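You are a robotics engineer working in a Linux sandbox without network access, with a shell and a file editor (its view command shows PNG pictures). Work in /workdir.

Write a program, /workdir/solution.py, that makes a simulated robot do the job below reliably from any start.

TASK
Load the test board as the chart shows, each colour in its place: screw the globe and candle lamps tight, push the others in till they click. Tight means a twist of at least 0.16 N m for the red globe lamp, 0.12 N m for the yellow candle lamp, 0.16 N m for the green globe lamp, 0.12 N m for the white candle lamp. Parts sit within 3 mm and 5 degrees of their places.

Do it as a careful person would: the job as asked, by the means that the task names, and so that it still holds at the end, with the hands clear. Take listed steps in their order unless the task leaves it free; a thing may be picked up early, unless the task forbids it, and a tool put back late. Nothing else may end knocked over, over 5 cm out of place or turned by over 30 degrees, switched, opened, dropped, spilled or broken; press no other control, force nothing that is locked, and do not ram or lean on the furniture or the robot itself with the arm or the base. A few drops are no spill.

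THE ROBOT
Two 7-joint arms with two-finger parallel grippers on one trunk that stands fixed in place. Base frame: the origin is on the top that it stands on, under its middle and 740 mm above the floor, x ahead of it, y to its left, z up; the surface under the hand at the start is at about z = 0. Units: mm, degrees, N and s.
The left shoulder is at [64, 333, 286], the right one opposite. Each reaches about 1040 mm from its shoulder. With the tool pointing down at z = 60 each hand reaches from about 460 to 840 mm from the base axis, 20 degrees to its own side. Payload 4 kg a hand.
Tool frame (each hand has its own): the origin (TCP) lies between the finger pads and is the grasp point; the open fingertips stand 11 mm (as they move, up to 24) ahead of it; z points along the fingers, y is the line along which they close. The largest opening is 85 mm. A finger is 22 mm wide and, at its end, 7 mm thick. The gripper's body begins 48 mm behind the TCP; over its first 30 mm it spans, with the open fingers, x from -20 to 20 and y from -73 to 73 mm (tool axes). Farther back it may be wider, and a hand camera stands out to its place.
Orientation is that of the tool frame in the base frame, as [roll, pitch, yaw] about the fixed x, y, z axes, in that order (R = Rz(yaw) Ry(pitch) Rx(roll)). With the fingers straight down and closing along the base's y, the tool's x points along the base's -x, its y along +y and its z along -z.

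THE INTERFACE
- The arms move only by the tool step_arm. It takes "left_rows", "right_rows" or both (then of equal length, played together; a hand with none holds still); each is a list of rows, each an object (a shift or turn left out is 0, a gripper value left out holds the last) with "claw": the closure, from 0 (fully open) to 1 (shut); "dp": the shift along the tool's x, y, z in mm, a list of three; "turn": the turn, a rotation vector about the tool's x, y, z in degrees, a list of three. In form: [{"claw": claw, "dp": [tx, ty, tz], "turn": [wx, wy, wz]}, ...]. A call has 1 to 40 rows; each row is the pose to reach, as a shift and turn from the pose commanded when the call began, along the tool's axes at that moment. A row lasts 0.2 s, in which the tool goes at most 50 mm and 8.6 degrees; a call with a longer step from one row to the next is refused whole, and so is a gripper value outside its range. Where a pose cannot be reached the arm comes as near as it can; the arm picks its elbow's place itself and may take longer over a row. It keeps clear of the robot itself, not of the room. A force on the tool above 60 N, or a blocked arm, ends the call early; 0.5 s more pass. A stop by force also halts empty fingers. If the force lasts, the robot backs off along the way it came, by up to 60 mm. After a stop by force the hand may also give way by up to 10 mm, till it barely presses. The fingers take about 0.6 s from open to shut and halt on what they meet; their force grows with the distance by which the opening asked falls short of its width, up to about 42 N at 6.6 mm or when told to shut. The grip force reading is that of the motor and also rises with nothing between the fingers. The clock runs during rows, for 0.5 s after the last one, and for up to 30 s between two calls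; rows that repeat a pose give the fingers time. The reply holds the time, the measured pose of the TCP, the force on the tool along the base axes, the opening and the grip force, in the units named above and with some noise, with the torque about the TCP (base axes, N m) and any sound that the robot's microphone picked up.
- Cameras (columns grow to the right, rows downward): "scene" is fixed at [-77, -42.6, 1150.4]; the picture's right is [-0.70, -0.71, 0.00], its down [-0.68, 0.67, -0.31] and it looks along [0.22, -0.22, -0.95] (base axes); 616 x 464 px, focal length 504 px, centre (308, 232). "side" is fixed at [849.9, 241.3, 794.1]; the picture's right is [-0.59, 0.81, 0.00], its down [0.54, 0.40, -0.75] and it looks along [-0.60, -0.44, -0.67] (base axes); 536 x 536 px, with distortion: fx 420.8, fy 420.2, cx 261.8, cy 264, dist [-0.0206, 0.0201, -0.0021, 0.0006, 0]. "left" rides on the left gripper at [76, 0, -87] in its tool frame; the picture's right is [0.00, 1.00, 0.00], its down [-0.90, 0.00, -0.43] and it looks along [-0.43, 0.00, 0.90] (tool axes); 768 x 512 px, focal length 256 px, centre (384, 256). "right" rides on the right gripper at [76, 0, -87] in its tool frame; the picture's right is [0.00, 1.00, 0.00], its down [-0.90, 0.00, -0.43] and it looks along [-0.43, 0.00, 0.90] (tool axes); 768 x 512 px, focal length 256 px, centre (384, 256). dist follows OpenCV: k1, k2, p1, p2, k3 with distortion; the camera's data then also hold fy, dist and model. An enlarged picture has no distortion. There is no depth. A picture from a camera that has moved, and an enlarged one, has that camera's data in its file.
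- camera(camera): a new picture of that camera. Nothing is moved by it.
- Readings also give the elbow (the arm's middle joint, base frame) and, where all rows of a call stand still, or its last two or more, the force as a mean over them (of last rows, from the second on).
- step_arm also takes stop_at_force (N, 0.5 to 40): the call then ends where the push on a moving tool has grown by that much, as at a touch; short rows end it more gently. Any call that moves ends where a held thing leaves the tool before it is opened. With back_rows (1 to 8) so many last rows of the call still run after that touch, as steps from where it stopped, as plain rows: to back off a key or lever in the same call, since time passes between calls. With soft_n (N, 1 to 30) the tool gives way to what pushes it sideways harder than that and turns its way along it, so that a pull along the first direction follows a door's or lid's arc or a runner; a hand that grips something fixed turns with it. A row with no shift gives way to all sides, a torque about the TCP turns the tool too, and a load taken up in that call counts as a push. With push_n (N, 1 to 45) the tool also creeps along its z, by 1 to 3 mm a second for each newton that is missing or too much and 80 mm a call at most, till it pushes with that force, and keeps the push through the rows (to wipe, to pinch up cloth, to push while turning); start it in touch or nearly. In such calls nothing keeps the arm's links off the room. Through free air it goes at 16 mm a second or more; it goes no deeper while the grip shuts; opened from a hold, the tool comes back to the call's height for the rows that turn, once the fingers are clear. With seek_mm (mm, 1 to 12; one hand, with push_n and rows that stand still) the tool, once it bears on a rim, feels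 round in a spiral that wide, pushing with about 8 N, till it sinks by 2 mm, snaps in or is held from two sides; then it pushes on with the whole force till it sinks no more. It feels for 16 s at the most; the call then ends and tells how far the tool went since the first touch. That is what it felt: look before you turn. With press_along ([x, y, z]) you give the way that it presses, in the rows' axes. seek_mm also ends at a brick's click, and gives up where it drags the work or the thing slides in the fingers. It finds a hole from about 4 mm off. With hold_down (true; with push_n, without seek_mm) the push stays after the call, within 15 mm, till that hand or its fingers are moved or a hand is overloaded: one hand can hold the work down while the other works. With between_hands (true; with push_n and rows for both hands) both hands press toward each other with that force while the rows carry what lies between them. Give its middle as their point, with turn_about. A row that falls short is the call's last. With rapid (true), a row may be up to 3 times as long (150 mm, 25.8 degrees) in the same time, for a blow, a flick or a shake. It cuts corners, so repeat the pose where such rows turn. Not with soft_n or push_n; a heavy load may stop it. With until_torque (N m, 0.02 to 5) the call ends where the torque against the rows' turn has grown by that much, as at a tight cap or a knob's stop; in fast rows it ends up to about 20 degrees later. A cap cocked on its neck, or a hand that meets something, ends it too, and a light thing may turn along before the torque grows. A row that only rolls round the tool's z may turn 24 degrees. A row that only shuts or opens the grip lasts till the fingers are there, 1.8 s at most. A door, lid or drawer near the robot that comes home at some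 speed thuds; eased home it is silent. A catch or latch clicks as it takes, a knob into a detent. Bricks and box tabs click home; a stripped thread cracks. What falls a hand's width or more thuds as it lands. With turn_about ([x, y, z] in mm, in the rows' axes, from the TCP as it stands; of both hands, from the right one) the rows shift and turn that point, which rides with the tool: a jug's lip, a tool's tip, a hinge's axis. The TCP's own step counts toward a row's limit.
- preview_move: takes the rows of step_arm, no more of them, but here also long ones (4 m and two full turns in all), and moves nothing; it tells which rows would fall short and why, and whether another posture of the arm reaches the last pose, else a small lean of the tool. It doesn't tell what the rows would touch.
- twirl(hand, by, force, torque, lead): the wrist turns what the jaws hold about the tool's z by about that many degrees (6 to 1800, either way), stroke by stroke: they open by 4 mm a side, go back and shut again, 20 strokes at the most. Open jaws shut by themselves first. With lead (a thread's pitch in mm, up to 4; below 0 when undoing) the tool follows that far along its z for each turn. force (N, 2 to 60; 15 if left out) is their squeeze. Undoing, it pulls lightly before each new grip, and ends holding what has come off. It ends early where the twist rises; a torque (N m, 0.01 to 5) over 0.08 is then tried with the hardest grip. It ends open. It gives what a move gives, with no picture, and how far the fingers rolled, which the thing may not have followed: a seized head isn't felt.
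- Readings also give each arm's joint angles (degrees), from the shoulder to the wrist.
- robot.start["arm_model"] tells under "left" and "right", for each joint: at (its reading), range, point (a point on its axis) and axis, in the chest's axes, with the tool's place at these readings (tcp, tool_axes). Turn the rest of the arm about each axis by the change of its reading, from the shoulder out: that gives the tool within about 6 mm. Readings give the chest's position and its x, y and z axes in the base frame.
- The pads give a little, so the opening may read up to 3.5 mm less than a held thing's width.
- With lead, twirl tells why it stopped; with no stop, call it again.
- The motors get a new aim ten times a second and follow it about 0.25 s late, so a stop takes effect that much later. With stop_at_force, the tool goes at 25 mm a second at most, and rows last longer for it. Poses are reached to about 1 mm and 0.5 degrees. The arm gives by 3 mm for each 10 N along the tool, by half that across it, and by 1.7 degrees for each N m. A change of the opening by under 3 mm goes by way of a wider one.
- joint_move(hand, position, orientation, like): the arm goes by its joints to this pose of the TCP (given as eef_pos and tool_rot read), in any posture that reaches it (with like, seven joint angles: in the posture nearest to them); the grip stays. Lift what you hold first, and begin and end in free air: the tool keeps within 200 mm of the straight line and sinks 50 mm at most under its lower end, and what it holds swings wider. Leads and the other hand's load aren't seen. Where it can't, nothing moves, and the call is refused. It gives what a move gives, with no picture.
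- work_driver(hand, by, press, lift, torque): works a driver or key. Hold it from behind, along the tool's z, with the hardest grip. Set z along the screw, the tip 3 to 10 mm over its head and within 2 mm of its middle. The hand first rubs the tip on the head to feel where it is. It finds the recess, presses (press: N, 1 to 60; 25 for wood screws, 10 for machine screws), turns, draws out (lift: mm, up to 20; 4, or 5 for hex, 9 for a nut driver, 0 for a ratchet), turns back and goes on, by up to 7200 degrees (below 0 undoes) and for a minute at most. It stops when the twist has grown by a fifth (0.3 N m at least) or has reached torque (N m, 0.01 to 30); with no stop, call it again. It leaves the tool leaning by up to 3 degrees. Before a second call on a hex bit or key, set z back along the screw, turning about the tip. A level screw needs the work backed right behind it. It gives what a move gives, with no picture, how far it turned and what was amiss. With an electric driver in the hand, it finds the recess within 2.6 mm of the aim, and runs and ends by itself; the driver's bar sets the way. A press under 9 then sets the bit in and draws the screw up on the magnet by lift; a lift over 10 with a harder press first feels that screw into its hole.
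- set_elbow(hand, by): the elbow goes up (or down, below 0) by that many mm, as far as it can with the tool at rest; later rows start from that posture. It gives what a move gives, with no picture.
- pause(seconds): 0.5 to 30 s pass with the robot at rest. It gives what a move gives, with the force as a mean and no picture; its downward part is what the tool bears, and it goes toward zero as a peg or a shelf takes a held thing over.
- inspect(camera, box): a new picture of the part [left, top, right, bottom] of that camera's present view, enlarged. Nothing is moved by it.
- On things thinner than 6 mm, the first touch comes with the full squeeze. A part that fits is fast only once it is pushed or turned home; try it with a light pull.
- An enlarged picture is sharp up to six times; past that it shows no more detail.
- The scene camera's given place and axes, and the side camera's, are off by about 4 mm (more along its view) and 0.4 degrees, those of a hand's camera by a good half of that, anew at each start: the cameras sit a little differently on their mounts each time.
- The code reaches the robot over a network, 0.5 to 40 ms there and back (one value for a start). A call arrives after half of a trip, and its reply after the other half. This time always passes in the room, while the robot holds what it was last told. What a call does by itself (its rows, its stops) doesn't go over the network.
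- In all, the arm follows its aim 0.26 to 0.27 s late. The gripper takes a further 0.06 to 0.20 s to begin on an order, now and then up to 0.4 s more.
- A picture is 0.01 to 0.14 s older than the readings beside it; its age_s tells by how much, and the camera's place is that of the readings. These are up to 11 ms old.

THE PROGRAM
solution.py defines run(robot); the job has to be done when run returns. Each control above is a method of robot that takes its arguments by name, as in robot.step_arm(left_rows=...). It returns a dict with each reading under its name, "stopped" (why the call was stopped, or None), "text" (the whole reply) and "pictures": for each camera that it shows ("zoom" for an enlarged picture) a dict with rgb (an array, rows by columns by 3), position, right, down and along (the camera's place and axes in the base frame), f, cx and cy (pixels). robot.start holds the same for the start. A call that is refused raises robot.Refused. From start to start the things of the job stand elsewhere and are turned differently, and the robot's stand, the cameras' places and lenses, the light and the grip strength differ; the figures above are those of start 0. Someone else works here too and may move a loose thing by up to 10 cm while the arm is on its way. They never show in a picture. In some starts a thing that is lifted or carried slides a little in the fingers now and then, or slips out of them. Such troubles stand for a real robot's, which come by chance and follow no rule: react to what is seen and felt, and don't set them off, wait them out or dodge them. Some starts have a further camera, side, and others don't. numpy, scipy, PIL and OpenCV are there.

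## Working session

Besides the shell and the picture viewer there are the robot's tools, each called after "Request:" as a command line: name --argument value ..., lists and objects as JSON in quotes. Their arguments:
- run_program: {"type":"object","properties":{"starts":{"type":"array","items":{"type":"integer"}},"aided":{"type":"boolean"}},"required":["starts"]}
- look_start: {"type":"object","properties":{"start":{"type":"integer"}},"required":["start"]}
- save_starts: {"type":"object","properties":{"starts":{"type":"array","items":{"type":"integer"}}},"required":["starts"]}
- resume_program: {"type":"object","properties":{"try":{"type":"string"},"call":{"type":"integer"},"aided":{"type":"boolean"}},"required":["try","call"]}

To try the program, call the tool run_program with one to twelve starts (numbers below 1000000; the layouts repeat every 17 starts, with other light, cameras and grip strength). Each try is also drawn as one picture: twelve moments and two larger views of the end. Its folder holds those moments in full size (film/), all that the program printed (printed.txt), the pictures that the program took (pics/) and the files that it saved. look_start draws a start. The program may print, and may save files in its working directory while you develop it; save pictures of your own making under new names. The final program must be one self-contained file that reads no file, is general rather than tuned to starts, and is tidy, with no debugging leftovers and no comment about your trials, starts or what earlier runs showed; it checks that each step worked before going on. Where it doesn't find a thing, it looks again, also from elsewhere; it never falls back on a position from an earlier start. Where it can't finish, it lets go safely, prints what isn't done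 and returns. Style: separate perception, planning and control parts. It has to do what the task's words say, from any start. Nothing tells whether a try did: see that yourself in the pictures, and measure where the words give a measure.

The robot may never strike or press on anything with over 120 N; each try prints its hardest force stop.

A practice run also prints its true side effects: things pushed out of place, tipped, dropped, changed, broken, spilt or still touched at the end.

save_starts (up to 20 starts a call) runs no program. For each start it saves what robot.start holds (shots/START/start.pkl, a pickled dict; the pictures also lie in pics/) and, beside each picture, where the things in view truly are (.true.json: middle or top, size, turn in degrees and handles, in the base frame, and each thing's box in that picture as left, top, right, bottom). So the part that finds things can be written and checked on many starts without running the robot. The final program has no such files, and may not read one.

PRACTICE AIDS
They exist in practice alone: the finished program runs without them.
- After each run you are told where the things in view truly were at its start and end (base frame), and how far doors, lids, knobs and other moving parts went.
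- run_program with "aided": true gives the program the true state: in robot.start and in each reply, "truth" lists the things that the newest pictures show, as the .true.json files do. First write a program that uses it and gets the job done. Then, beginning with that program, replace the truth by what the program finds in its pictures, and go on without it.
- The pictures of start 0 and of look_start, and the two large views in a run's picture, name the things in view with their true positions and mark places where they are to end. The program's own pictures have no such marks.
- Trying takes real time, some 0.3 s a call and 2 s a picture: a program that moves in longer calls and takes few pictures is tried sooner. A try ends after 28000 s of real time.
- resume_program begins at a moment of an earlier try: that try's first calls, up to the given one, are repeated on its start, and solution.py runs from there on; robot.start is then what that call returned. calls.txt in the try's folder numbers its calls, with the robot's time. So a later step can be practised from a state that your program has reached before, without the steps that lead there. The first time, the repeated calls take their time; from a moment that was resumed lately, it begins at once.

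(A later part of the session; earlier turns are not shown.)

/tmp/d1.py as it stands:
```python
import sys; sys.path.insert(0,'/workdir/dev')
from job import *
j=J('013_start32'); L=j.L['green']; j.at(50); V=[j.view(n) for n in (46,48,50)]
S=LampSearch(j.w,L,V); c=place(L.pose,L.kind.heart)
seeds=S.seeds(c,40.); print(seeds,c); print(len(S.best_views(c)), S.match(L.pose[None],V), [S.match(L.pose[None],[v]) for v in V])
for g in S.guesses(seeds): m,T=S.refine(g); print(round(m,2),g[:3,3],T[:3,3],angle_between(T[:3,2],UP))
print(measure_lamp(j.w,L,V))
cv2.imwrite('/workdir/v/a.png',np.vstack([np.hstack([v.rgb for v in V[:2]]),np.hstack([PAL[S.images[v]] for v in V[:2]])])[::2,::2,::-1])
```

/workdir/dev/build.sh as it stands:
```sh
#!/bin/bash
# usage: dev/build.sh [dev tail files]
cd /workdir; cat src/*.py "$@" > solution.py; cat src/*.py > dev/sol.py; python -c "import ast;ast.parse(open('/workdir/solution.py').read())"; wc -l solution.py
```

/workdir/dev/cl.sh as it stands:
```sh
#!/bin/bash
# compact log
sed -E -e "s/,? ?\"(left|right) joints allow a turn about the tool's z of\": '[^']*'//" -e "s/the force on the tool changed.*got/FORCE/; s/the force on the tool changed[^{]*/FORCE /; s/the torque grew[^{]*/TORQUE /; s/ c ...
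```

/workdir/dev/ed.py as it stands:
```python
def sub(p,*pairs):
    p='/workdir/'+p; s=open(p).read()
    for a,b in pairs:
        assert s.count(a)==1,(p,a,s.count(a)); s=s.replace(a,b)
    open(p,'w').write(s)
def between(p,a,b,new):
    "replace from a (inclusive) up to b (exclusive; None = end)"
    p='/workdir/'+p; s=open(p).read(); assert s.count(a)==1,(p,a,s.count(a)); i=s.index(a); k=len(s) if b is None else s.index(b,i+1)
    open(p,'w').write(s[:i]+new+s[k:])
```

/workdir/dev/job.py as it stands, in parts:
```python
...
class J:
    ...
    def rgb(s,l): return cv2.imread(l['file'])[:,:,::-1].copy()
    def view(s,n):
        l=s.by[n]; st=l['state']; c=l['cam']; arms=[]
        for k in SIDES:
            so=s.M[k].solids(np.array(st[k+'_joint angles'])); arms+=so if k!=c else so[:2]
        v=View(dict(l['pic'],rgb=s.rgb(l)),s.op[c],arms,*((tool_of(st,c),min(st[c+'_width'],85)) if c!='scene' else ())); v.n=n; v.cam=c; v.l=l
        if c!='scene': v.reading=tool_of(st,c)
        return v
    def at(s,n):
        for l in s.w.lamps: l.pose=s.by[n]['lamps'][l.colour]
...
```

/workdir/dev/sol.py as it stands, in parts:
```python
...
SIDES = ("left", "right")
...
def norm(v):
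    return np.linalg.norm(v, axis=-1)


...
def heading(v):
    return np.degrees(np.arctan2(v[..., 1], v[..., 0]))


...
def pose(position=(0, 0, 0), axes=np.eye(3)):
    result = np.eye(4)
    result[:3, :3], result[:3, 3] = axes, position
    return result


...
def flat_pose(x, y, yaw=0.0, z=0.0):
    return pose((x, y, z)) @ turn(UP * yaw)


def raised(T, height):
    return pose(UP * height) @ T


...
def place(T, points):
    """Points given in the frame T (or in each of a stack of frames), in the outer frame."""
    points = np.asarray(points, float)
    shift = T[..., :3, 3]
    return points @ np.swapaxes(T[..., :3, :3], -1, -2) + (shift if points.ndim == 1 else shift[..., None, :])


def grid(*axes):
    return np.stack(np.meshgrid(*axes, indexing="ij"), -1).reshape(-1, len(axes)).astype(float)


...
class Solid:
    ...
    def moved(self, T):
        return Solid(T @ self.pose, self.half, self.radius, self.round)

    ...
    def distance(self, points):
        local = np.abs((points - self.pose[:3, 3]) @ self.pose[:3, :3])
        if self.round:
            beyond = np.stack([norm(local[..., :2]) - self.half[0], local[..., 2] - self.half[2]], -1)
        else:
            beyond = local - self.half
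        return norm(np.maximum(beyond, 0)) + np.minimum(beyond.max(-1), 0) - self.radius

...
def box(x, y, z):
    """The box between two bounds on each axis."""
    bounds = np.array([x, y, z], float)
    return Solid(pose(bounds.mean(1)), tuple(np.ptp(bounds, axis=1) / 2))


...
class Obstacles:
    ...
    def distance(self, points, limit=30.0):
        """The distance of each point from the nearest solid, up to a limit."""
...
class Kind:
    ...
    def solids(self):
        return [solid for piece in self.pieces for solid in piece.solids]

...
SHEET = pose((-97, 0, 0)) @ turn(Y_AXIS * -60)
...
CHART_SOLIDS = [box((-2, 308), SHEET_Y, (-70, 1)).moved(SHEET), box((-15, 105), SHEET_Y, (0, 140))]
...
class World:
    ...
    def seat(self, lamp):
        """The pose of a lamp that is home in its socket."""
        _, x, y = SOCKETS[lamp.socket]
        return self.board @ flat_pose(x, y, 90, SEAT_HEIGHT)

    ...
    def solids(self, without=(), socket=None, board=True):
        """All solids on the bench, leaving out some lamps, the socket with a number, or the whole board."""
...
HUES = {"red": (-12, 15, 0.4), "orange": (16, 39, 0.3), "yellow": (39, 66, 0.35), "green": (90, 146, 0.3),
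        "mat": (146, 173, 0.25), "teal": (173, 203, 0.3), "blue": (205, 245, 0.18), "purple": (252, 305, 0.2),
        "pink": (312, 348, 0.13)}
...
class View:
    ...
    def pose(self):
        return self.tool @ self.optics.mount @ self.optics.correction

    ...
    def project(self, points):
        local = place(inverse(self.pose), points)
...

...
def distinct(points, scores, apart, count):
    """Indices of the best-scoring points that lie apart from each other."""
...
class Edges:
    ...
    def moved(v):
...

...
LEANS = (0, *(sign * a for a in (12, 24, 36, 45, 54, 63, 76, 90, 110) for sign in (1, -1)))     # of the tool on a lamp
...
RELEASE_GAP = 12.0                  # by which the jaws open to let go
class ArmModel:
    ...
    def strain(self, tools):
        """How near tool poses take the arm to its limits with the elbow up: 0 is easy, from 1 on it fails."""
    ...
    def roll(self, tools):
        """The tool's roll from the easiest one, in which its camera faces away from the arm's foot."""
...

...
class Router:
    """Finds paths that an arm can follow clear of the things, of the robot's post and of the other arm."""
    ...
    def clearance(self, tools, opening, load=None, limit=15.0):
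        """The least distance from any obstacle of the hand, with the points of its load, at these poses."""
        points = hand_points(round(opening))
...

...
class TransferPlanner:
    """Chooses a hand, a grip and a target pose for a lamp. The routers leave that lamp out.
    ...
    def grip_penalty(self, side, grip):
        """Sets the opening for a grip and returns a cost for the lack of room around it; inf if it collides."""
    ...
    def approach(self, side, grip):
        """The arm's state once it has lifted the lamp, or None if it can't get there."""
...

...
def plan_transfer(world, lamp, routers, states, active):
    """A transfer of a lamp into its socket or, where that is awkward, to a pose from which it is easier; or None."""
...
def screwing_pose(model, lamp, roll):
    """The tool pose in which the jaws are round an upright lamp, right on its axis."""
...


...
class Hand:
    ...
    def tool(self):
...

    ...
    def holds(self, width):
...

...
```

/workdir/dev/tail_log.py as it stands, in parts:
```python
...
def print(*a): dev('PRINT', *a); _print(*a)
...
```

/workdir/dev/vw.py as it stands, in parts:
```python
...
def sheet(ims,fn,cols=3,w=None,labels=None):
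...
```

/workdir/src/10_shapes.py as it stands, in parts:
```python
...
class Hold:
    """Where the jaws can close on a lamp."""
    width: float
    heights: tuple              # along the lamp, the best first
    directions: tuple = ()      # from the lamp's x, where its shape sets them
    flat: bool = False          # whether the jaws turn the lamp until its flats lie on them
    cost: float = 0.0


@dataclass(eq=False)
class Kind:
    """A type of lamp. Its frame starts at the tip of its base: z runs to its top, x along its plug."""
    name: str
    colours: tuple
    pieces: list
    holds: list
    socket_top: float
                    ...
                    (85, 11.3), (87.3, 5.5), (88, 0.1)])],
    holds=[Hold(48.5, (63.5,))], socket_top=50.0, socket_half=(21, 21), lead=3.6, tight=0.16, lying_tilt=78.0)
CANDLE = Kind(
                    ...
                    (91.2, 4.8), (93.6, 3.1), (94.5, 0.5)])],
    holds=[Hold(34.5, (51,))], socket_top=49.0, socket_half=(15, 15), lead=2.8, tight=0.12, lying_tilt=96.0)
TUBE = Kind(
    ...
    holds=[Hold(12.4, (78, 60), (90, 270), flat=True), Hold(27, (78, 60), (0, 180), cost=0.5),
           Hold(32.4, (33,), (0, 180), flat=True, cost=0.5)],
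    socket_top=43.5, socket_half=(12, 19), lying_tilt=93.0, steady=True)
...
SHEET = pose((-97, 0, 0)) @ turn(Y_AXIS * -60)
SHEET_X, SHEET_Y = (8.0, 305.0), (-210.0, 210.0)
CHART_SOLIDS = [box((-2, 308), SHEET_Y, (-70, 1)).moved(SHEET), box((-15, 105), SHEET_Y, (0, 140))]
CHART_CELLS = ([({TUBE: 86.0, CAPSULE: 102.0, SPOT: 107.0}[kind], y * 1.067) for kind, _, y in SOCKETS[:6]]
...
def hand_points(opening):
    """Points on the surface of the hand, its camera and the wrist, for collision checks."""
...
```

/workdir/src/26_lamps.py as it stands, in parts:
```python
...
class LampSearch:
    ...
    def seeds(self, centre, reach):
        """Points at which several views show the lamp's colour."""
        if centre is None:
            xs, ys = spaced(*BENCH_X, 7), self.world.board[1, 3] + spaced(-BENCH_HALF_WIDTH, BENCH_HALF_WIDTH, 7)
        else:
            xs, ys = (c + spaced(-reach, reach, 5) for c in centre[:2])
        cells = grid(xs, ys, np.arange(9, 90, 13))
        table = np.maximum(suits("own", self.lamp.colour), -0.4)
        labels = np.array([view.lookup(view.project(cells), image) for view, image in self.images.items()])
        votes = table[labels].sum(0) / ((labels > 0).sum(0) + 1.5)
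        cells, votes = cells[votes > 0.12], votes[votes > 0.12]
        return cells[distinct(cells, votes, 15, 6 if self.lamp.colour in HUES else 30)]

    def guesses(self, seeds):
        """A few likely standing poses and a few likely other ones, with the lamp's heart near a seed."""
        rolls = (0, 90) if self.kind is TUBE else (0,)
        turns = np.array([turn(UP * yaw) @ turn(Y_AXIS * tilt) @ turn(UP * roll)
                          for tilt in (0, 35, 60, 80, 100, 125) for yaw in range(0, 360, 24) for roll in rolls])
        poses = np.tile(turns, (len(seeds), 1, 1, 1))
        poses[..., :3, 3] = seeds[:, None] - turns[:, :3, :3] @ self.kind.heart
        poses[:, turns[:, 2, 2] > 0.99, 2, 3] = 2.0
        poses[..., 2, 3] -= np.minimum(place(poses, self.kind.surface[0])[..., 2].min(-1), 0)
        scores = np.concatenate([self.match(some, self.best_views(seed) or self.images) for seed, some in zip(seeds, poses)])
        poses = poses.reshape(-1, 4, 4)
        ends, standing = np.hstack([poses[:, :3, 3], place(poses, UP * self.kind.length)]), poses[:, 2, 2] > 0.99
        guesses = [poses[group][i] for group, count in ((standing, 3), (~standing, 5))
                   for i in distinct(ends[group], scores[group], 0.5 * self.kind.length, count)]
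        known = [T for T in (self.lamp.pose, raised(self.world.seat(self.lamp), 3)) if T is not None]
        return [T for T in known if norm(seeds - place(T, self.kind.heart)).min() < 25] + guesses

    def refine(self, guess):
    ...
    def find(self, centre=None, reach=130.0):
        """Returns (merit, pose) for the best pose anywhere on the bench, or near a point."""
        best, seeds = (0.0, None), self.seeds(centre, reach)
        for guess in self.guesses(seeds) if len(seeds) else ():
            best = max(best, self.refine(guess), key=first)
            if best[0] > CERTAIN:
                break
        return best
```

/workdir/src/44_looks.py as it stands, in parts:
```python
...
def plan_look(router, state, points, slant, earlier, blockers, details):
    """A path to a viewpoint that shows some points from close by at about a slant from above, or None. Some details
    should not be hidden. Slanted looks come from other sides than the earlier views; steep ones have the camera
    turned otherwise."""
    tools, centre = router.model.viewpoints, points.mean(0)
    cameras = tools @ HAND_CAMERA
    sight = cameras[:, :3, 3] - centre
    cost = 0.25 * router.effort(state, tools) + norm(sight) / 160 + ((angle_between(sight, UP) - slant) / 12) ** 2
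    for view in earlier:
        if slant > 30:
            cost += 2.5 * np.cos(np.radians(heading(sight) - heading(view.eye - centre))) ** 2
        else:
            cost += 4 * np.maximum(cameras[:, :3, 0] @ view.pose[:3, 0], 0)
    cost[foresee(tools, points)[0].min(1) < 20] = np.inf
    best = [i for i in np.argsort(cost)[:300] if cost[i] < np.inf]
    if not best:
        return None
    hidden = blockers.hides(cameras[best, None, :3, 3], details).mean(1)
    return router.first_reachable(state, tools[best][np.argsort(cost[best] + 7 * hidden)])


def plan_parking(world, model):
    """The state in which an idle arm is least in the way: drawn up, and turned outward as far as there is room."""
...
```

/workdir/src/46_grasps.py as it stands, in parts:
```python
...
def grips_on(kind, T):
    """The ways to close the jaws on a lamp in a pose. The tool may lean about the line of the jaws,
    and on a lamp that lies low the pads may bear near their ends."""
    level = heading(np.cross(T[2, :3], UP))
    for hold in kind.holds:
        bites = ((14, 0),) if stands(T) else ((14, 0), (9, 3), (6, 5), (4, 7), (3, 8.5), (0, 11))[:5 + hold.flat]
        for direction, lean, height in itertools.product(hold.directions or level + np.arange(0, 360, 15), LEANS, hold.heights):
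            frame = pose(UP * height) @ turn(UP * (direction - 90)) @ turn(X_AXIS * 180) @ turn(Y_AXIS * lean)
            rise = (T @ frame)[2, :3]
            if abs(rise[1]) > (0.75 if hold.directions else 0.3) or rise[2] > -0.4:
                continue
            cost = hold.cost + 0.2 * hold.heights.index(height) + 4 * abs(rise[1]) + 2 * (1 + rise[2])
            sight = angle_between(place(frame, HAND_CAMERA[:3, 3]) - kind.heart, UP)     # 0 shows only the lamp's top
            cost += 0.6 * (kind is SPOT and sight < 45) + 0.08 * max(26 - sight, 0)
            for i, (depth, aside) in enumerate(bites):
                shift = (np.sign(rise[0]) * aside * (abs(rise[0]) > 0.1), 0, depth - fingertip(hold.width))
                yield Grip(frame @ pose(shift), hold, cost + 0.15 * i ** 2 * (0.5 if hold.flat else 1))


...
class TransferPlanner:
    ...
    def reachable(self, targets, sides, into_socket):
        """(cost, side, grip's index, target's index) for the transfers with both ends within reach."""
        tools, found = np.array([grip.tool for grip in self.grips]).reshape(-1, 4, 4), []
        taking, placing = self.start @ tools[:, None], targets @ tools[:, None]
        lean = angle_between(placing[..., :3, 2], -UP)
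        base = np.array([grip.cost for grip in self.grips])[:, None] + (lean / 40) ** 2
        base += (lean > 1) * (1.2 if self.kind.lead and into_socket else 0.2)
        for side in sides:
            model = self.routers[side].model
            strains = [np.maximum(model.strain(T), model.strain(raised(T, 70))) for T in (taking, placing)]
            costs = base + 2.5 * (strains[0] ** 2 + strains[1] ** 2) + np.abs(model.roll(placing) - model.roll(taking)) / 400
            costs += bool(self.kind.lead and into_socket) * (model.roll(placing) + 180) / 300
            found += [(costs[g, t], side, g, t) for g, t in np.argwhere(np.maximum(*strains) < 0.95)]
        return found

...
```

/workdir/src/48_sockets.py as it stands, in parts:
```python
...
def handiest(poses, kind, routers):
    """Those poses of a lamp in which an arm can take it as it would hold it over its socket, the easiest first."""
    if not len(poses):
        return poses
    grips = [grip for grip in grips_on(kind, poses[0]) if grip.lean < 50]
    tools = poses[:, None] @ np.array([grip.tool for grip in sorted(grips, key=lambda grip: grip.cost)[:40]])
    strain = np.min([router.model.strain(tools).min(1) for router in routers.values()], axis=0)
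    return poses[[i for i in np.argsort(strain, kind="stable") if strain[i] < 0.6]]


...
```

View /workdir/v/a.png

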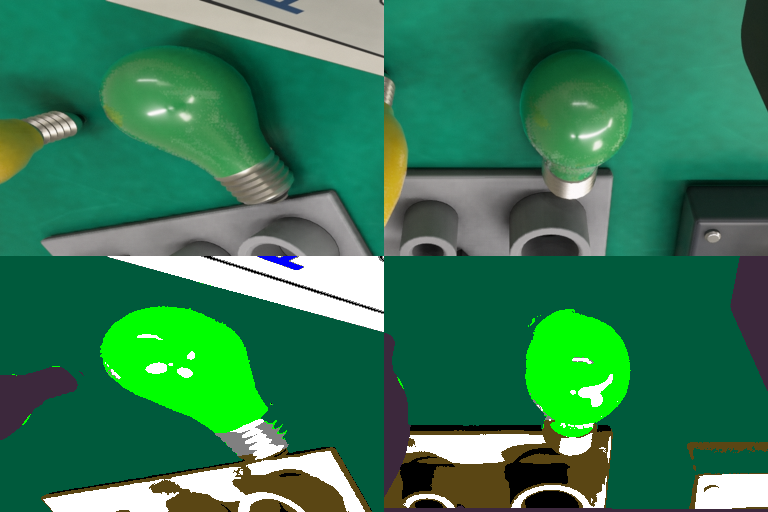

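```bash
cd /workdir && cat > /tmp/e4.py <<'E'
import sys; sys.path.insert(0,'/workdir/dev')
from ed import *
sub('src/26_lamps.py',('''        cells = grid(xs, ys, np.arange(9, 90, 13))
''','''        zs = np.arange(9, 90, 13)
        cells = grid(xs, ys, zs)
'''),('''        cells, votes = cells[votes > 0.12], votes[votes > 0.12]
        return cells[distinct(cells, votes, 15, 6 if self.lamp.colour in HUES else 30)]
''','''        around = ndimage.gaussian_filter(votes.reshape(len(xs), len(ys), len(zs)), (1.5, 1.5, 0.7)).ravel()
        cells, votes = cells[votes > 0.12], (votes + 0.5 * around)[votes > 0.12]
        return cells[distinct(cells, votes, 15, 6 if self.lamp.colour in HUES else 30)]
'''),('''        guesses = [poses[group][i] for group, count in ((standing, 3), (~standing, 5))
                   for i in distinct(ends[group], scores[group], 0.5 * self.kind.length, count)]
        known = [T for T in (self.lamp.pose, raised(self.world.seat(self.lamp), 3)) if T is not None]
        return [T for T in known if norm(seeds - place(T, self.kind.heart)).min() < 25] + guesses
''','''        seat = raised(self.world.seat(self.lamp), 3)
        return ([seat] * bool(norm(seeds - place(seat, self.kind.heart)).min() < 30)
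                + [poses[group][i] for group, count in ((standing, 3), (~standing, 5))
                   for i in distinct(ends[group], scores[group], 0.5 * self.kind.length, count)])
'''),('''        for guess in self.guesses(seeds) if len(seeds) else ():
''','''        for guess in [self.lamp.pose] * (self.lamp.pose is not None) + (self.guesses(seeds) if len(seeds) else []):
'''))
sub('src/44_looks.py',('''        if slant > 30:
''','''        cost += 4 * (norm(cameras[:, :3, 3] - view.eye) < 60)
        if slant > 30:
'''))
E
python /tmp/e4.py; dev/build.sh; python /tmp/d1.py | tail -16; cat > dev/g5.py <<'E'
"g5.py RUN n colour: plan from a logged moment"
from job import *
def setup(run,n,col,at=None):
    j=J(run); j.at(n); w=j.w; L=j.L[col]
    if at: L.pose=j.by[at]['lamps'][col]
    H={s:plan_parking(w,j.M[s]) for s in SIDES}
    R={s:Router(w,j.M[s],j.M[o].solids(H[o].joints),[L],L.socket) for s,o in (SIDES,SIDES[::-1])}
    return j,w,L,H,R
def show(tr): return tr and f"{tr.side} {'socket' if tr.into_socket else tr.target[:3,3]} lean {tr.grip.lean:.0f} w {tr.grip.hold.width} open {tr.grip.opening} at {tr.grip.tool[:3,3]} cost {tr.cost:.1f}"
if __name__=='__main__':
    j,w,L,H,R=setup(sys.argv[1],int(sys.argv[2]),sys.argv[3],int(sys.argv[4]) if len(sys.argv)>4 else None)
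    print(L.pose[:3,3],L.pose[:3,2],'chart',w.chart[:2,3],heading(w.chart[:3,0]),'board',w.board[:2,3])
    t=time.time(); print(show(plan_transfer(w,L,R,H,'left')),time.time()-t)
    P=TransferPlanner(L.kind,L.pose,R,H); print(len(P.grips))
    for s in SIDES:
        ok=[g for g in P.grips if R[s].model.strain(L.pose@g.tool)<.95]; free=[g for g in ok if P.grip_penalty(s,g)<np.inf]
        print(s,len(ok),len(free),[(round(g.lean),g.hold.width,bool(P.approach(s,g))) for g in free[:12]])
        if ok: print(' best clearance',sorted([round(R[s].clearance([L.pose@g.tool],g.hold.width,limit=8.),1) for g in ok])[-8:])
E
cd dev; python g5.py 013_start22 387 black;  python g5.py 013_start23 336 black; python g5.py 013_start32 124 green
```

```text
2351 solution.py
 [441.4 306.8  22. ]
 [411.4 301.8   9. ]
 [446.4 296.8  35. ]
 [441.4 286.8  22. ]] [441.4 296.8  23.9]
3 [0.5] [array([0.4]), array([0.3]), array([0.3])]
0.02 [446.4 296.8   2. ] [448.  289.8   2.6] 0.0
0.1 [411.4 301.8   2. ] [424.2 297.3   3.9] 0.0
0.39 [502.4 283.8  13.1] [502.2 288.5   9.1] 76.51591141971271
0.52 [378.9 296.8  13.1] [379.9 296.6  10.7] 78.19352387924195
0.36 [393.9 317.9  59.8] [401.5 316.2  67.8] 135.20536316574132
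0.37 [430.3 346.2  71.4] [431.4 324.6  82.8] 150.696217425935
0.28 [472.6 242.7  13.1] [499.3 279.    5.2] 72.76376880411094
(np.float64(0.34777198017351524), array([[  0.2,   0. ,   1. , 379.8],
       [ -0. ,   1. ,   0. , 296.6],
       [ -1. ,  -0. ,   0.2,  10.6],
       [  0. ,   0. ,   0. ,   1. ]]))
[83.9 22.9  0.3] [0. 0. 1.] chart [ 565.1 -240.1] 4.7111264354311215 board [ 286.9 -250.1]
None 1.0974457263946533
130
left 106 0 []
 best clearance [np.float64(8.0), np.float64(8.0), np.float64(8.0), np.float64(8.0), np.float64(8.0), np.float64(8.0), np.float64(8.0), np.float64(8.0)]
right 122 0 []
 best clearance [np.float64(8.0), np.float64(8.0), np.float64(8.0), np.float64(8.0), np.float64(8.0), np.float64(8.0), np.float64(8.0), np.float64(8.0)]
[ 282.8 -168.5   24. ] [0.1 0.9 0.3] chart [530.8 -34.5] 9.81472975928858 board [287.1  50. ]
left socket lean 36 w 48.5 open 70.5 at [-14.8  -5.4  73.3] cost 6.2 1.7142255306243896
270
left 262 30 [(24, 48.5, True), (24, 48.5, True), (36, 48.5, True), (36, 48.5, True), (45, 48.5, True), (45, 48.5, True), (45, 48.5, True), (54, 48.5, True), (54, 48.5, True), (54, 48.5, True), (63, 48.5, True), (63, 48.5, True)]
 best clearance [np.float64(5.2), np.float64(5.2), np.float64(5.3), np.float64(5.3), np.float64(5.5), np.float64(5.5), np.float64(5.8), np.float64(5.8)]
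right 221 34 [(24, 48.5, True), (24, 48.5, True), (36, 48.5, True), (36, 48.5, True), (45, 48.5, True), (45, 48.5, True), (45, 48.5, True), (54, 48.5, True), (54, 48.5, True), (54, 48.5, True), (63, 48.5, True), (63, 48.5, True)]
 best clearance [np.float64(5.2), np.float64(5.2), np.float64(5.3), np.float64(5.3), np.float64(5.5), np.float64(5.5), np.float64(5.8), np.float64(5.8)]Traceback (most recent call last):
  File "/workdir/dev/g5.py", line 11, in <module>
    j,w,L,H,R=setup(sys.argv[1],int(sys.argv[2]),sys.argv[3],int(sys.argv[4]) if len(sys.argv)>4 else None)
              ~~~~~^^^^^^^^^^^^^^^^^^^^^^^^^^^^^^^^^^^^^^^^^^^^^^^^^^^^^^^^^^^^^^^^^^^^^^^^^^^^^^^^^^^^^^^^
  File "/workdir/dev/g5.py", line 4, in setup
    j=J(run); j.at(n); w=j.w; L=j.L[col]
              ~~~~^^^
  File "/workdir/dev/job.py", line 21, in at
    for l in s.w.lamps: l.pose=s.by[n]['lamps'][l.colour]
                               ~~~~^^^
KeyError: 387
```

```bash
cd /workdir/dev; python g5.py 013_start22 383 black; cat > /tmp/d2.py <<'E'
import sys; sys.path.insert(0,'/workdir/dev')
from g5 import *
j,w,L,H,R=setup('013_start22',383,'black')
for l in w.lamps: l.pose=w.seat(l)
for c in 'red yellow green white'.split():
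    l=j.L[c]; r=Router(w,j.M['left'],[],[l],l.socket); wd=l.kind.holds[0].width
    print(c,[round(r.clearance([screwing_pose(j.M['left'],l,a)],wd+RELEASE_GAP),0) for a in range(0,360,20)])
E
python /tmp/d2.py | sed 's/np.float64//g; s/[()]//g'; cd ..; grep -h "enter" runs/013_*/dev.txt | awk '{print $4}' | tr '\n' ' '
```

```text
[411.2 330.6  10.6] [ 0.3 -0.9 -0. ] chart [568.8 198. ] 16.95920483951421 board [287.2 199.9]
None 1.517526388168335
224
left 224 0 []
 best clearance [np.float64(-7.7), np.float64(-7.7), np.float64(-7.0), np.float64(-7.0), np.float64(-6.2), np.float64(-6.2), np.float64(-6.1), np.float64(-6.1)]
right 192 0 []
 best clearance [np.float64(-8.0), np.float64(-8.0), np.float64(-7.8), np.float64(-7.8), np.float64(-7.0), np.float64(-7.0), np.float64(-6.1), np.float64(-6.1)]
red [15.0, 15.0, 15.0, 15.0, 12.0, 10.0, 10.0, 15.0, 15.0, 15.0, 15.0, 15.0, 15.0, 12.0, 10.0, 10.0, 15.0, 15.0]
yellow [11.0, 15.0, 15.0, 15.0, 15.0, 15.0, 15.0, 12.0, 12.0, 11.0, 15.0, 15.0, 15.0, 15.0, 15.0, 15.0, 12.0, 12.0]
green [15.0, 15.0, 15.0, 15.0, 15.0, 15.0, 15.0, 15.0, 15.0, 15.0, 15.0, 15.0, 15.0, 15.0, 15.0, 15.0, 15.0, 15.0]
white [15.0, 11.0, 13.0, 15.0, 15.0, 15.0, 10.0, 13.0, 13.0, 15.0, 11.0, 13.0, 15.0, 15.0, 15.0, 10.0, 13.0, 13.0]
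-0.1 0.5 -0.8 0.6 10.7 0.4 5.9 6.0 0.1 0.1 11.4 0.9 1.7 0.3 -0.2 1.2 0.8 0.1 7.8 7.9 8.7 8.5 9.0 25.8 8.5 10.5 10.4 0.0 10.9 0.3 6.8 0.8 5.8 0.4 0.2 0.2 -0.8 -0.1 11.0 1.1 7.3 0.0 -0.0 0.1 9.8 9.8 7.2 6.3 0.7 0.4 0.3 -0.0 0.3 0.6 0.9 0.5 0.6 1.4 0.6 0.1 -0.0 6.4 0.5 1.1 0.6 6.5 6.5 1.0 0.2 -0.1 0.1 1.4 6.7 0.5 0.3 1.3 10.9 0.6 0.3 -2.0 0.5 0.7 -0.2 4.1 0.1 5.4 5.5 1.3 7.0 7.3 13.7 0.5 8.0 0.7 6.5 -3.2 0.3 0.0 0.4 0.2 10.4 10.4 10.8 0.3 6.2 5.9 6.1 -0.2 7.1 0.0 5.9 -0.9 -0.1 0.4 -0.2 0.7 -0.1 0.1 0.1 -0.1 0.9 0.5 0.2 -0.5 2.6 -0.3 5.5 -0.1 -0.3 6.1 6.5 0.0 10.8 10.9 -1.9 0.2 0.1 0.5 0.8 0.3 0.6 10.4 0.7 0.5 0.7 0.3 9.2 8.8 3.5 0.6 4.5 5.9 0.5 6.5 6.4 0.0 11.0 11.0 0.2 6.6 6.0 
```

```bash
cd /workdir/dev; cat > /tmp/d3.py <<'E'
import sys; sys.path.insert(0,'/workdir/dev')
from job import *
j=J('013_start22'); ims=[]
ns=[l['n'] for l in j.log if l['tag']=='examine:black' and l['key']=='zoom']
for n in ns[6:12]:
    v=j.view(n); a=v.rgb.copy()
    for s in CHART_SOLIDS[:1]:
        P=place(j.w.chart@SHEET,[(x,y,1) for x,y in ((-2,-210),(-2,210),(100,210),(100,-210))]); P=np.vstack([np.linspace(p,q,200) for p,q in zip(P,np.roll(P,-1,0))])
        for p in v.project(P): cv2.circle(a,tuple(np.clip(p,-9,2000).astype(int).tolist()),2,(255,0,255),-1)
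    ims.append(cv2.resize(a,(576,384)))
sheet(ims,'/workdir/v/a.png',3)
E
python /tmp/d3.py
```

```text
(no output)
```

View /workdir/v/a.png

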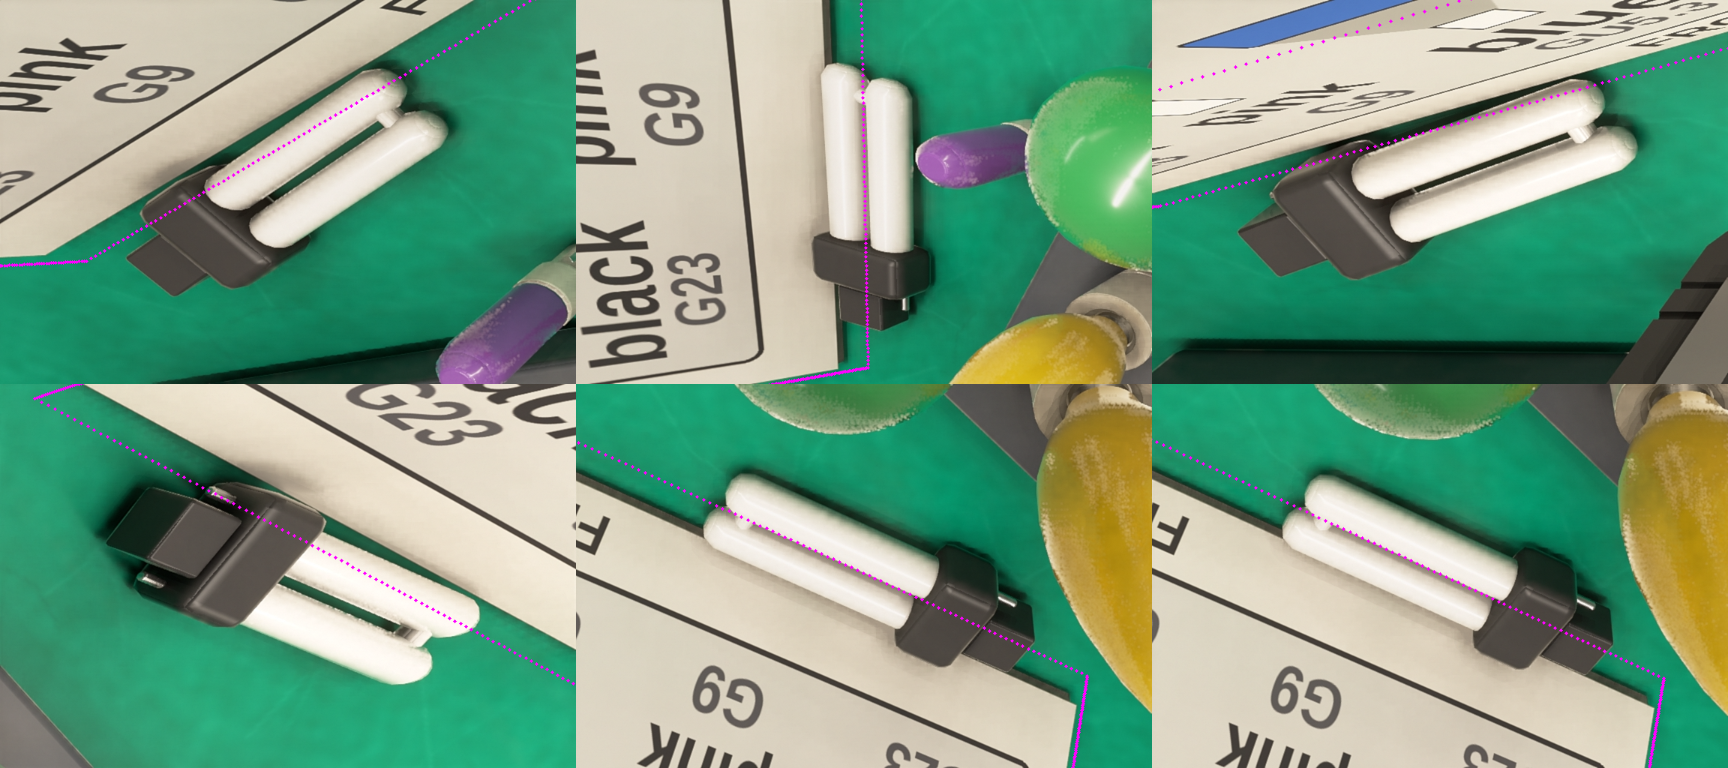

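```bash
cd /workdir && cat > /tmp/e5.py <<'E'
import sys; sys.path.insert(0,'/workdir/dev')
from ed import *
sub('src/10_shapes.py',('''    cost: float = 0.0


@dataclass(eq=False)
class Kind:''','''    cost: float = 0.0

    @property
    def on_base(self):
        """Whether it is on the part that goes into the socket, and so only good for moving the lamp aside."""
        return self.heights[0] < 20


@dataclass(eq=False)
class Kind:'''),
('holds=[Hold(48.5, (63.5,))], socket_top=50.0,','holds=[Hold(48.5, (63.5,)), Hold(26, (15,), cost=2)],\n    socket_top=50.0,'),
('holds=[Hold(34.5, (51,))], socket_top=49.0,','holds=[Hold(34.5, (51,)), Hold(13.8, (11,), cost=2)],\n    socket_top=49.0,'),
('''Hold(32.4, (33,), (0, 180), flat=True, cost=0.5)],''','''Hold(32.4, (33,), (0, 180), flat=True, cost=0.5), Hold(15.6, (-2,), (0, 180), flat=True, cost=2)],'''),
('''SHEET_X, SHEET_Y = (8.0, 305.0), (-210.0, 210.0)
CHART_SOLIDS = [box((-2, 308), SHEET_Y, (-70, 1)).moved(SHEET), box((-15, 105), SHEET_Y, (0, 140))]''','''CHART_SOLIDS = [box((4, 308), (-210, 210), (-70, 1)).moved(SHEET), box((-15, 105), (-210, 210), (0, 140))]'''))
sub('src/46_grasps.py',('''        for direction, lean, height in itertools.product(hold.directions or level + np.arange(0, 360, 15), LEANS, hold.heights):
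''','''        directions = hold.directions or level + np.arange(0, 360, 15)
        leans = [lean for lean in LEANS if abs(lean) > 60 or not hold.on_base]
        for direction, lean, height in itertools.product(directions, leans, hold.heights):
'''),('''        base = np.array([grip.cost for grip in self.grips])[:, None] + (lean / 40) ** 2
''','''        base = (lean / 40) ** 2 + [[np.inf if into_socket and g.hold.on_base else g.cost] for g in self.grips]
'''))
sub('src/48_sockets.py',('if grip.lean < 50]','if grip.lean < 50]'))
E
python /tmp/e5.py; dev/build.sh; cd dev;  python g5.py 013_start22 383 black; cat > /tmp/d2.py <<'E'
import sys; sys.path.insert(0,'/workdir/dev')
from g5 import *
j,w,L,H,R=setup('013_start22',383,'black')
for ch in (w.chart,flat_pose(573,199,17)):
    w.chart=ch; R={s:Router(w,j.M[s],j.M[o].solids(H[o].joints),[L],L.socket) for s,o in (SIDES,SIDES[::-1])}
    P=TransferPlanner(L.kind,L.pose,R,H); r=R['left']
    for g in P.grips:
        if g.hold.on_base:
            T=L.pose@g.tool; pts=hand_points(16); d=r.for_hand.distance(place(T,pts),8.)
            if d.min()>-3: print(round(g.lean),T[:3,2],T[:3,0],g.tool[:3,3],round(d.min(),1),pts[d.argmin()],place(T,pts[d.argmin()]),P.grip_penalty('left',g))
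    print(show(plan_transfer(w,L,R,H,'left')))
E
python /tmp/d2.py | cut -c1-170 | head -50
```

```text
2359 solution.py
[411.2 330.6  10.6] [ 0.3 -0.9 -0. ] chart [568.8 198. ] 16.95920483951421 board [287.2 199.9]
None 1.6136188507080078
272
left 272 0 []
 best clearance [np.float64(-2.1), np.float64(-2.1), np.float64(-1.5), np.float64(-1.5), np.float64(-0.7), np.float64(-0.7), np.float64(-0.3), np.float64(-0.3)]
right 216 0 []
 best clearance [np.float64(-4.2), np.float64(-4.2), np.float64(-2.9), np.float64(-2.9), np.float64(-2.2), np.float64(-2.2), np.float64(-0.3), np.float64(-0.3)]
76 [-0.1  0.3 -1. ] [-0.3  0.9  0.3] [  0.  -21.7  -3.8] -2.9 [-14.   69.  -69.6] [487.5 326.1  94.2] inf
76 [-0.1  0.3 -1. ] [-0.3  0.9  0.3] [  0. -23.  -5.] -2.2 [-14.   69.  -69.6] [487.1 327.2  95.6] inf
76 [-0.1  0.3 -1. ] [-0.3  0.9  0.3] [  0.  -26.5  -6.7] -0.3 [-14.   69.  -69.6] [486.7 328.6  99.2] inf
90 [-0.  0. -1.] [-0.3  0.9  0. ] [  0.  -15.6  -2. ] -2.3 [ 14.  -69.  -69.6] [343.3 318.1  97.3] inf
90 [-0.  0. -1.] [-0.3  0.9  0. ] [  0.  -18.6  -2. ] -0.7 [ 14.  -69.  -69.6] [343.4 317.9 100.3] inf
90 [-0.  0. -1.] [-0.3  0.9  0. ] [  0.  -20.6  -2. ] -2.1 [ 14.  -69.  -69.6] [343.5 317.9 102.3] inf
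90 [-0.  0. -1.] [-0.3  0.9  0. ] [  0.  -21.6  -2. ] -2.1 [ 14.  -69.  -69.6] [343.5 317.8 103.3] inf
90 [-0.  0. -1.] [-0.3  0.9  0. ] [  0.  -24.6  -2. ] -1.5 [ 14.  -69.  -69.6] [343.6 317.7 106.3] inf
110 [ 0.1 -0.3 -1. ] [-0.3  0.9 -0.3] [  0.  -19.2  -3.7] -2.3 [  0.  -69.  -69.6] [339.4 328.8  97.3] inf
110 [ 0.1 -0.3 -1. ] [-0.3  0.9 -0.3] [  0.  -23.2  -1.4] -2.6 [ 14.  -69.  -69.6] [335.6 339.1  97. ] inf
76 [-0.1  0.3 -1. ] [ 0.3 -0.9 -0.3] [ -0.  -21.7  -3.8] -2.9 [ 14.  -69.  -69.6] [487.5 326.1  94.2] inf
76 [-0.1  0.3 -1. ] [ 0.3 -0.9 -0.3] [ -0. -23.  -5.] -2.2 [ 14.  -69.  -69.6] [487.1 327.2  95.6] inf
76 [-0.1  0.3 -1. ] [ 0.3 -0.9 -0.3] [ -0.  -26.5  -6.7] -0.3 [ 14.  -69.  -69.6] [486.7 328.6  99.2] inf
90 [-0.  0. -1.] [ 0.3 -0.9 -0. ] [ -0.  -15.6  -2. ] -2.3 [-14.   69.  -69.6] [343.3 318.1  97.3] inf
90 [-0.  0. -1.] [ 0.3 -0.9 -0. ] [ -0.  -18.6  -2. ] -0.7 [-14.   69.  -69.6] [343.4 317.9 100.3] inf
90 [-0.  0. -1.] [ 0.3 -0.9 -0. ] [ -0.  -20.6  -2. ] -2.1 [-14.   69.  -69.6] [343.5 317.9 102.3] inf
90 [-0.  0. -1.] [ 0.3 -0.9 -0. ] [ -0.  -21.6  -2. ] -2.1 [-14.   69.  -69.6] [343.5 317.8 103.3] inf
90 [-0.  0. -1.] [ 0.3 -0.9 -0. ] [ -0.  -24.6  -2. ] -1.5 [-14.   69.  -69.6] [343.6 317.7 106.3] inf
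110 [ 0.1 -0.3 -1. ] [ 0.3 -0.9  0.3] [ -0.  -19.2  -3.7] -2.3 [  0.   69.  -69.6] [339.4 328.8  97.3] inf
110 [ 0.1 -0.3 -1. ] [ 0.3 -0.9  0.3] [ -0.  -23.2  -1.4] -2.6 [-14.   69.  -69.6] [335.6 339.1  97. ] inf
None
63 [-0.2  0.5 -0.9] [-0.3  0.8  0.5] [  0.  -26.9  -0.6] -2.1 [-14.   69.  -69.6] [493.3 310.4  90.1] inf
76 [-0.1  0.3 -1. ] [-0.3  0.9  0.3] [  0.  -15.9  -1.1] -2.3 [-14.   69.  -69.6] [488.3 323.8  88.3] inf
76 [-0.1  0.3 -1. ] [-0.3  0.9  0.3] [  0.  -19.3  -2.4] -0.6 [-14.   69.  -69.6] [488.  324.8  91.7] inf
76 [-0.1  0.3 -1. ] [-0.3  0.9  0.3] [  0.  -21.7  -3.8] 0.7 [-14.   69.  -69.6] [487.5 326.1  94.2] inf
76 [-0.1  0.3 -1. ] [-0.3  0.9  0.3] [  0. -23.  -5.] 1.4 [-14.   69.  -69.6] [487.1 327.2  95.6] 2.1067472387478396
76 [-0.1  0.3 -1. ] [-0.3  0.9  0.3] [  0.  -26.5  -6.7] 3.3 [-14.   69.  -69.6] [486.7 328.6  99.2] 1.739580479122893
90 [-0.  0. -1.] [-0.3  0.9  0. ] [  0.  -15.6  -2. ] -2.3 [ 14.  -69.  -69.6] [343.3 318.1  97.3] inf
90 [-0.  0. -1.] [-0.3  0.9  0. ] [  0.  -18.6  -2. ] -0.7 [ 14.  -69.  -69.6] [343.4 317.9 100.3] inf
90 [-0.  0. -1.] [-0.3  0.9  0. ] [  0.  -20.6  -2. ] -2.1 [ 14.  -69.  -69.6] [343.5 317.9 102.3] inf
90 [-0.  0. -1.] [-0.3  0.9  0. ] [  0.  -21.6  -2. ] -2.1 [ 14.  -69.  -69.6] [343.5 317.8 103.3] inf
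90 [-0.  0. -1.] [-0.3  0.9  0. ] [  0.  -24.6  -2. ] -1.5 [ 14.  -69.  -69.6] [343.6 317.7 106.3] inf
110 [ 0.1 -0.3 -1. ] [-0.3  0.9 -0.3] [  0.  -19.2  -3.7] -2.3 [  0.  -69.  -69.6] [339.4 328.8  97.3] inf
110 [ 0.1 -0.3 -1. ] [-0.3  0.9 -0.3] [  0.  -23.2  -1.4] -2.6 [ 14.  -69.  -69.6] [335.6 339.1  97. ] inf
63 [-0.2  0.5 -0.9] [ 0.3 -0.8 -0.5] [ -0.  -26.9  -0.6] -2.1 [ 14.  -69.  -69.6] [493.3 310.4  90.1] inf
76 [-0.1  0.3 -1. ] [ 0.3 -0.9 -0.3] [ -0.  -15.9  -1.1] -2.3 [ 14.  -69.  -69.6] [488.3 323.8  88.3] inf
76 [-0.1  0.3 -1. ] [ 0.3 -0.9 -0.3] [ -0.  -19.3  -2.4] -0.6 [ 14.  -69.  -69.6] [488.  324.8  91.7] inf
76 [-0.1  0.3 -1. ] [ 0.3 -0.9 -0.3] [ -0.  -21.7  -3.8] 0.7 [ 14.  -69.  -69.6] [487.5 326.1  94.2] inf
76 [-0.1  0.3 -1. ] [ 0.3 -0.9 -0.3] [ -0. -23.  -5.] 1.4 [ 14.  -69.  -69.6] [487.1 327.2  95.6] 2.1067472387478476
76 [-0.1  0.3 -1. ] [ 0.3 -0.9 -0.3] [ -0.  -26.5  -6.7] 3.3 [ 14.  -69.  -69.6] [486.7 328.6  99.2] 1.7395804791229044
90 [-0.  0. -1.] [ 0.3 -0.9 -0. ] [ -0.  -15.6  -2. ] -2.3 [-14.   69.  -69.6] [343.3 318.1  97.3] inf
90 [-0.  0. -1.] [ 0.3 -0.9 -0. ] [ -0.  -18.6  -2. ] -0.7 [-14.   69.  -69.6] [343.4 317.9 100.3] inf
90 [-0.  0. -1.] [ 0.3 -0.9 -0. ] [ -0.  -20.6  -2. ] -2.1 [-14.   69.  -69.6] [343.5 317.9 102.3] inf
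90 [-0.  0. -1.] [ 0.3 -0.9 -0. ] [ -0.  -21.6  -2. ] -2.1 [-14.   69.  -69.6] [343.5 317.8 103.3] inf
90 [-0.  0. -1.] [ 0.3 -0.9 -0. ] [ -0.  -24.6  -2. ] -1.5 [-14.   69.  -69.6] [343.6 317.7 106.3] inf
110 [ 0.1 -0.3 -1. ] [ 0.3 -0.9  0.3] [ -0.  -19.2  -3.7] -2.3 [  0.   69.  -69.6] [339.4 328.8  97.3] inf
110 [ 0.1 -0.3 -1. ] [ 0.3 -0.9  0.3] [ -0.  -23.2  -1.4] -2.6 [-14.   69.  -69.6] [335.6 339.1  97. ] inf
left [441.6 622.6  11.1] lean 76 w 15.6 open 24.6 at [ -0. -23.  -5.] cost 5.9
```

```bash
cd /workdir; f(){ echo "== $1"; dev/cl.sh runs/013_start$1/dev.txt | grep -B$2 -A$3 "PRINT Setback" | sed -E "s/ERR\(0\)//; s/ F \[[^]]*\] Tz [-0-9.]+//" | cut -c1-170; }; f 18 4 4; f 19 4 4; f 24 3 1; f 26 5 1; f 30 4 4
```

```text
== 18
[126 224s] r 6 {} p [85.2, 170.1, 122.8] w 70.2 
[127 224s] measure_lamp green 2 q 0.22 tip [ 85.3 170.5 -1.1] tilt 0.0 yaw -17.3  [-24.7 -20.5 12.9] tilt 75 dyaw 31.7
[129 229s] r 13 {'stop_at_force': (4.0)} p [84.3, 170.4, 68.7] w 70.2 
[130 229s] measure_lamp green 3 q 0.01 tip [ 85.3 170.6 -1.1] tilt 0.0 yaw -17.3  [-83.7 -74.4 22.9] tilt 78 dyaw 29.7
[130 229s] PRINT Setback: the green globe lamp could not be measured.
[130 229s] >> recover
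[131 231s] >> find_again:green
[134 242s] l 13 {} p [431.8, 194.3, 340.0] w 85.3 
[136 243s] l 4 {} p [396.4, 47.1, 340.5] w 85.3 
== 19
[283 513s] presence orange -0.15 tip [382.1 22.7 -0.1] tilt 0.0 yaw -175.7  [-48.9 -34.3 9.5] tilt 60 dyaw 55.3
[284 515s] r 5 {} p [481.0, -87.5, 157.6] w 85.2 
[285 515s] presence orange 0.03 tip [382.1 22.7 -0.1] tilt 0.0 yaw -175.7  [-48.9 -34.3 9.5] tilt 60 dyaw 55.3
[285 515s] measure_lamp orange 2 q 0.04 tip [382.9 15. 6.7] tilt 0.0 yaw -175.7  [-48.1 -42. 16.3] tilt 60 dyaw 55.3
[285 515s] PRINT Setback: the orange spot lamp could not be measured.
[285 515s] >> recover
[286 516s] >> find_again:orange
[288 523s] l 10 {} p [546.7, 328.3, 341.9] w 84.9 
[290 525s] l 6 {} p [437.9, 112.5, 340.2] w 84.9 
--
[355 647s] enter 8.5 off [-0.5 -1. ]
[356 664s] l 4 {'push_n': (14.0), 'press_along': array([0.8, 0. , 0.5]), 'seek_mm': np.int64(3)} p [239.2, -139.5, 81.0] w 48.5 {'the left tool went since': '[0.0, 0.5, -
[358 664s] measure_held orange q 0.57 d [ 3. -0.3 -6.1] [ 0.1 9.1 -0.3] tip [ 241.3 -138.1 52.8] tilt 8.7 yaw 98.7  [-2.1 0.6 0.1] tilt 8 dyaw -27.3
[359 667s] l 3 {} p [238.5, -138.4, 97.7] w 48.5 {'left hand out of reach, ': "row 2 (row 2: the arm would meet the robot's body; short by 2.0 mm and 5.0 degrees)"}
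[359 667s] PRINT Setback: the arm fell short of a pose.
[359 667s] >> recover
[359 667s] >> set_down
[359 667s] >> carry
[360 671s] l 38 {'stop_at_force': (4.0)} p [238.6, -138.1, 80.7] w 48.5 row 6: FORCE 
--
[378 709s] measure_lamp orange 2 q 0.19 tip [ 273.6 -137.7 23.1] tilt 0.0 yaw 102.4  [13.6 2.3 -8.4] tilt 45 dyaw 12.4
[378 709s] find_plug orange 0.0 tip [ 273.7 -137.7 23. ] tilt 0.0 yaw 161.4  [13.7 2.3 -8.5] tilt 45 dyaw 71.4
[379 713s] r 8 {} p [192.8, 40.6, 160.9] w 85.2 
[380 713s] measure_lamp orange 3 q 0.15 tip [ 274.3 -137.7 24.2] tilt 0.0 yaw 161.5  [14.3 2.3 -7.2] tilt 45 dyaw 71.5
[380 713s] PRINT Setback: the orange spot lamp could not be measured.
[380 713s] >> recover
[380 713s] >> find_again:orange
[381 715s] r 5 {} p [145.9, 148.1, 338.4] w 85.2 
[383 717s] r 5 {} p [214.4, -63.4, 339.3] w 85.2 
--
[445 808s] plan_transfer left socket lean 0 w 16.4 open 38.4 at [-0. -0. 51.6] cost 0.0
[445 808s] >> pick:pink
[446 814s] l 22 {} p [145.6, -188.0, 99.1] w 38.4 
[447 814s] measure_lamp pink 3 q 0.16 tip [ 144.5 -189.6 -0.5] tilt 0.0 yaw 81.4  [ 0.5 -1.6 -0.5] tilt 0 dyaw 4.4
[447 814s] PRINT Setback: the pink capsule lamp could not be measured.
[447 814s] >> recover
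[448 816s] >> find_again:pink
[451 828s] r 12 {} p [286.0, -457.1, 340.4] w 84.9 
[453 829s] r 4 {} p [431.9, -466.5, 339.2] w 84.9 
== 24
[44 106s] measure_lamp red 1 q 0.57 tip [ 129. -215.4 1.5] tilt 0.0 yaw -0.5  [0. 0.6 1.5] tilt 0 dyaw 44.5
[44 106s] plan_transfer left socket lean 0 w 48.5 open 70.5 at [-0. 0. 70.7] cost 0.3
[44 106s] >> pick:red
[44 106s] PRINT Setback: no clear way was found.
[44 106s] >> recover
--
[47 108s] measure_lamp red 1 q 0.58 tip [ 128.9 -215.8 1.6] tilt 0.0 yaw -0.5  [-0.1 0.2 1.6] tilt 0 dyaw 44.5
[47 108s] plan_transfer left socket lean 0 w 48.5 open 70.5 at [-0. 0. 70.7] cost 0.3
[47 108s] >> pick:red
[47 108s] PRINT Setback: no clear way was found.
[47 108s] >> recover
--
[50 111s] measure_lamp red 1 q 0.58 tip [ 128.7 -215.5 1.7] tilt 0.0 yaw -0.5  [-0.3 0.5 1.7] tilt 0 dyaw 44.5
[50 111s] plan_transfer left socket lean 0 w 48.5 open 70.5 at [-0. 0. 70.7] cost 0.3
[50 111s] >> pick:red
[50 111s] PRINT Setback: no clear way was found.
[50 111s] >> recover
--
[306 525s] measure_lamp red 1 q 0.49 tip [ 128.2 -215.5 1.5] tilt 0.0 yaw -0.5  [-0.8 0.5 1.5] tilt 0 dyaw 44.5
[306 525s] plan_transfer left socket lean 0 w 48.5 open 70.5 at [-0. 0. 70.7] cost 0.6
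[306 525s] >> pick:red
[306 525s] PRINT Setback: no clear way was found.
[306 525s] >> recover
--
[309 527s] measure_lamp red 1 q 0.48 tip [ 128.7 -215.5 1.2] tilt 0.0 yaw -0.5  [-0.3 0.5 1.2] tilt 0 dyaw 44.5
[309 527s] plan_transfer left socket lean 0 w 48.5 open 70.5 at [-0. 0. 70.7] cost 0.3
[309 527s] >> pick:red
[309 527s] PRINT Setback: no clear way was found.
[309 527s] >> recover
== 26
[265 488s] plan_transfer right socket lean 0 w 16.4 open 38.4 at [-0. 0. 51.6] cost 0.0
[265 488s] >> pick:pink
[266 492s] r 10 {} p [559.9, -329.8, 100.0] w 38.7 
[267 492s] measure_lamp pink 3 q 0.64 tip [ 556.7 -325.9 0.5] tilt 0.0 yaw -137.4  [0.7 0.1 0.5] tilt 0 dyaw 0.6
[269 496s] r 12 {'stop_at_force': (4.0)} p [552.6, -323.7, 51.3] w 38.7 
[269 496s] PRINT Setback: the hand met something on its way to the pink capsule lamp.
[269 496s] >> recover
== 30
[44 106s] plan_transfer right socket lean 0 w 48.5 open 70.5 at [ 0. 0. 70.7] cost 0.3
[44 106s] >> pick:red
[45 113s] r 21 {} p [387.1, 8.8, 160.4] w 71.4 
[47 114s] measure_lamp red 2 q 0.03 tip [402.8 19. 1.3] tilt 0.0 yaw -169.4  [-36.2 -37. 20.3] tilt 91 dyaw 65.6
[47 114s] PRINT Setback: the red globe lamp could not be measured.
[47 114s] >> recover
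[48 116s] >> find_again:red
[51 126s] set_elbow {'left hand out of reach, approached as far as the arm can': 'row 1'}
[52 130s] l 20 {} p [224.8, 131.5, 339.6] w 85.1 
--
[454 812s] find_plug pink 9.5 tip [ 205.6 -330.1 0.6] tilt 0.0 yaw 137.5  [-0.4 -0.1 0.6] tilt 0 dyaw -0.5
[454 812s] plan_transfer left socket lean 12 w 16.4 open 38.4 at [ 0. -2.2 51.3] cost 0.7
[454 812s] >> pick:pink
[455 832s] l 21 {} p [146.4, -237.6, 158.0] w 38.2 {'left hand out of reach, ': 'row 15 (row 15: the arm would meet the other arm; short by 4.0 mm and 3.0 degrees)'}
[455 832s] PRINT Setback: the arm fell short of a pose.
[455 832s] >> recover
[458 841s] swing_to left [220.6 521.7 459.7]
[458 841s] >> examine:pink
[459 846s] l 21 {} p [385.2, 132.7, 256.7] w 85.4 
```

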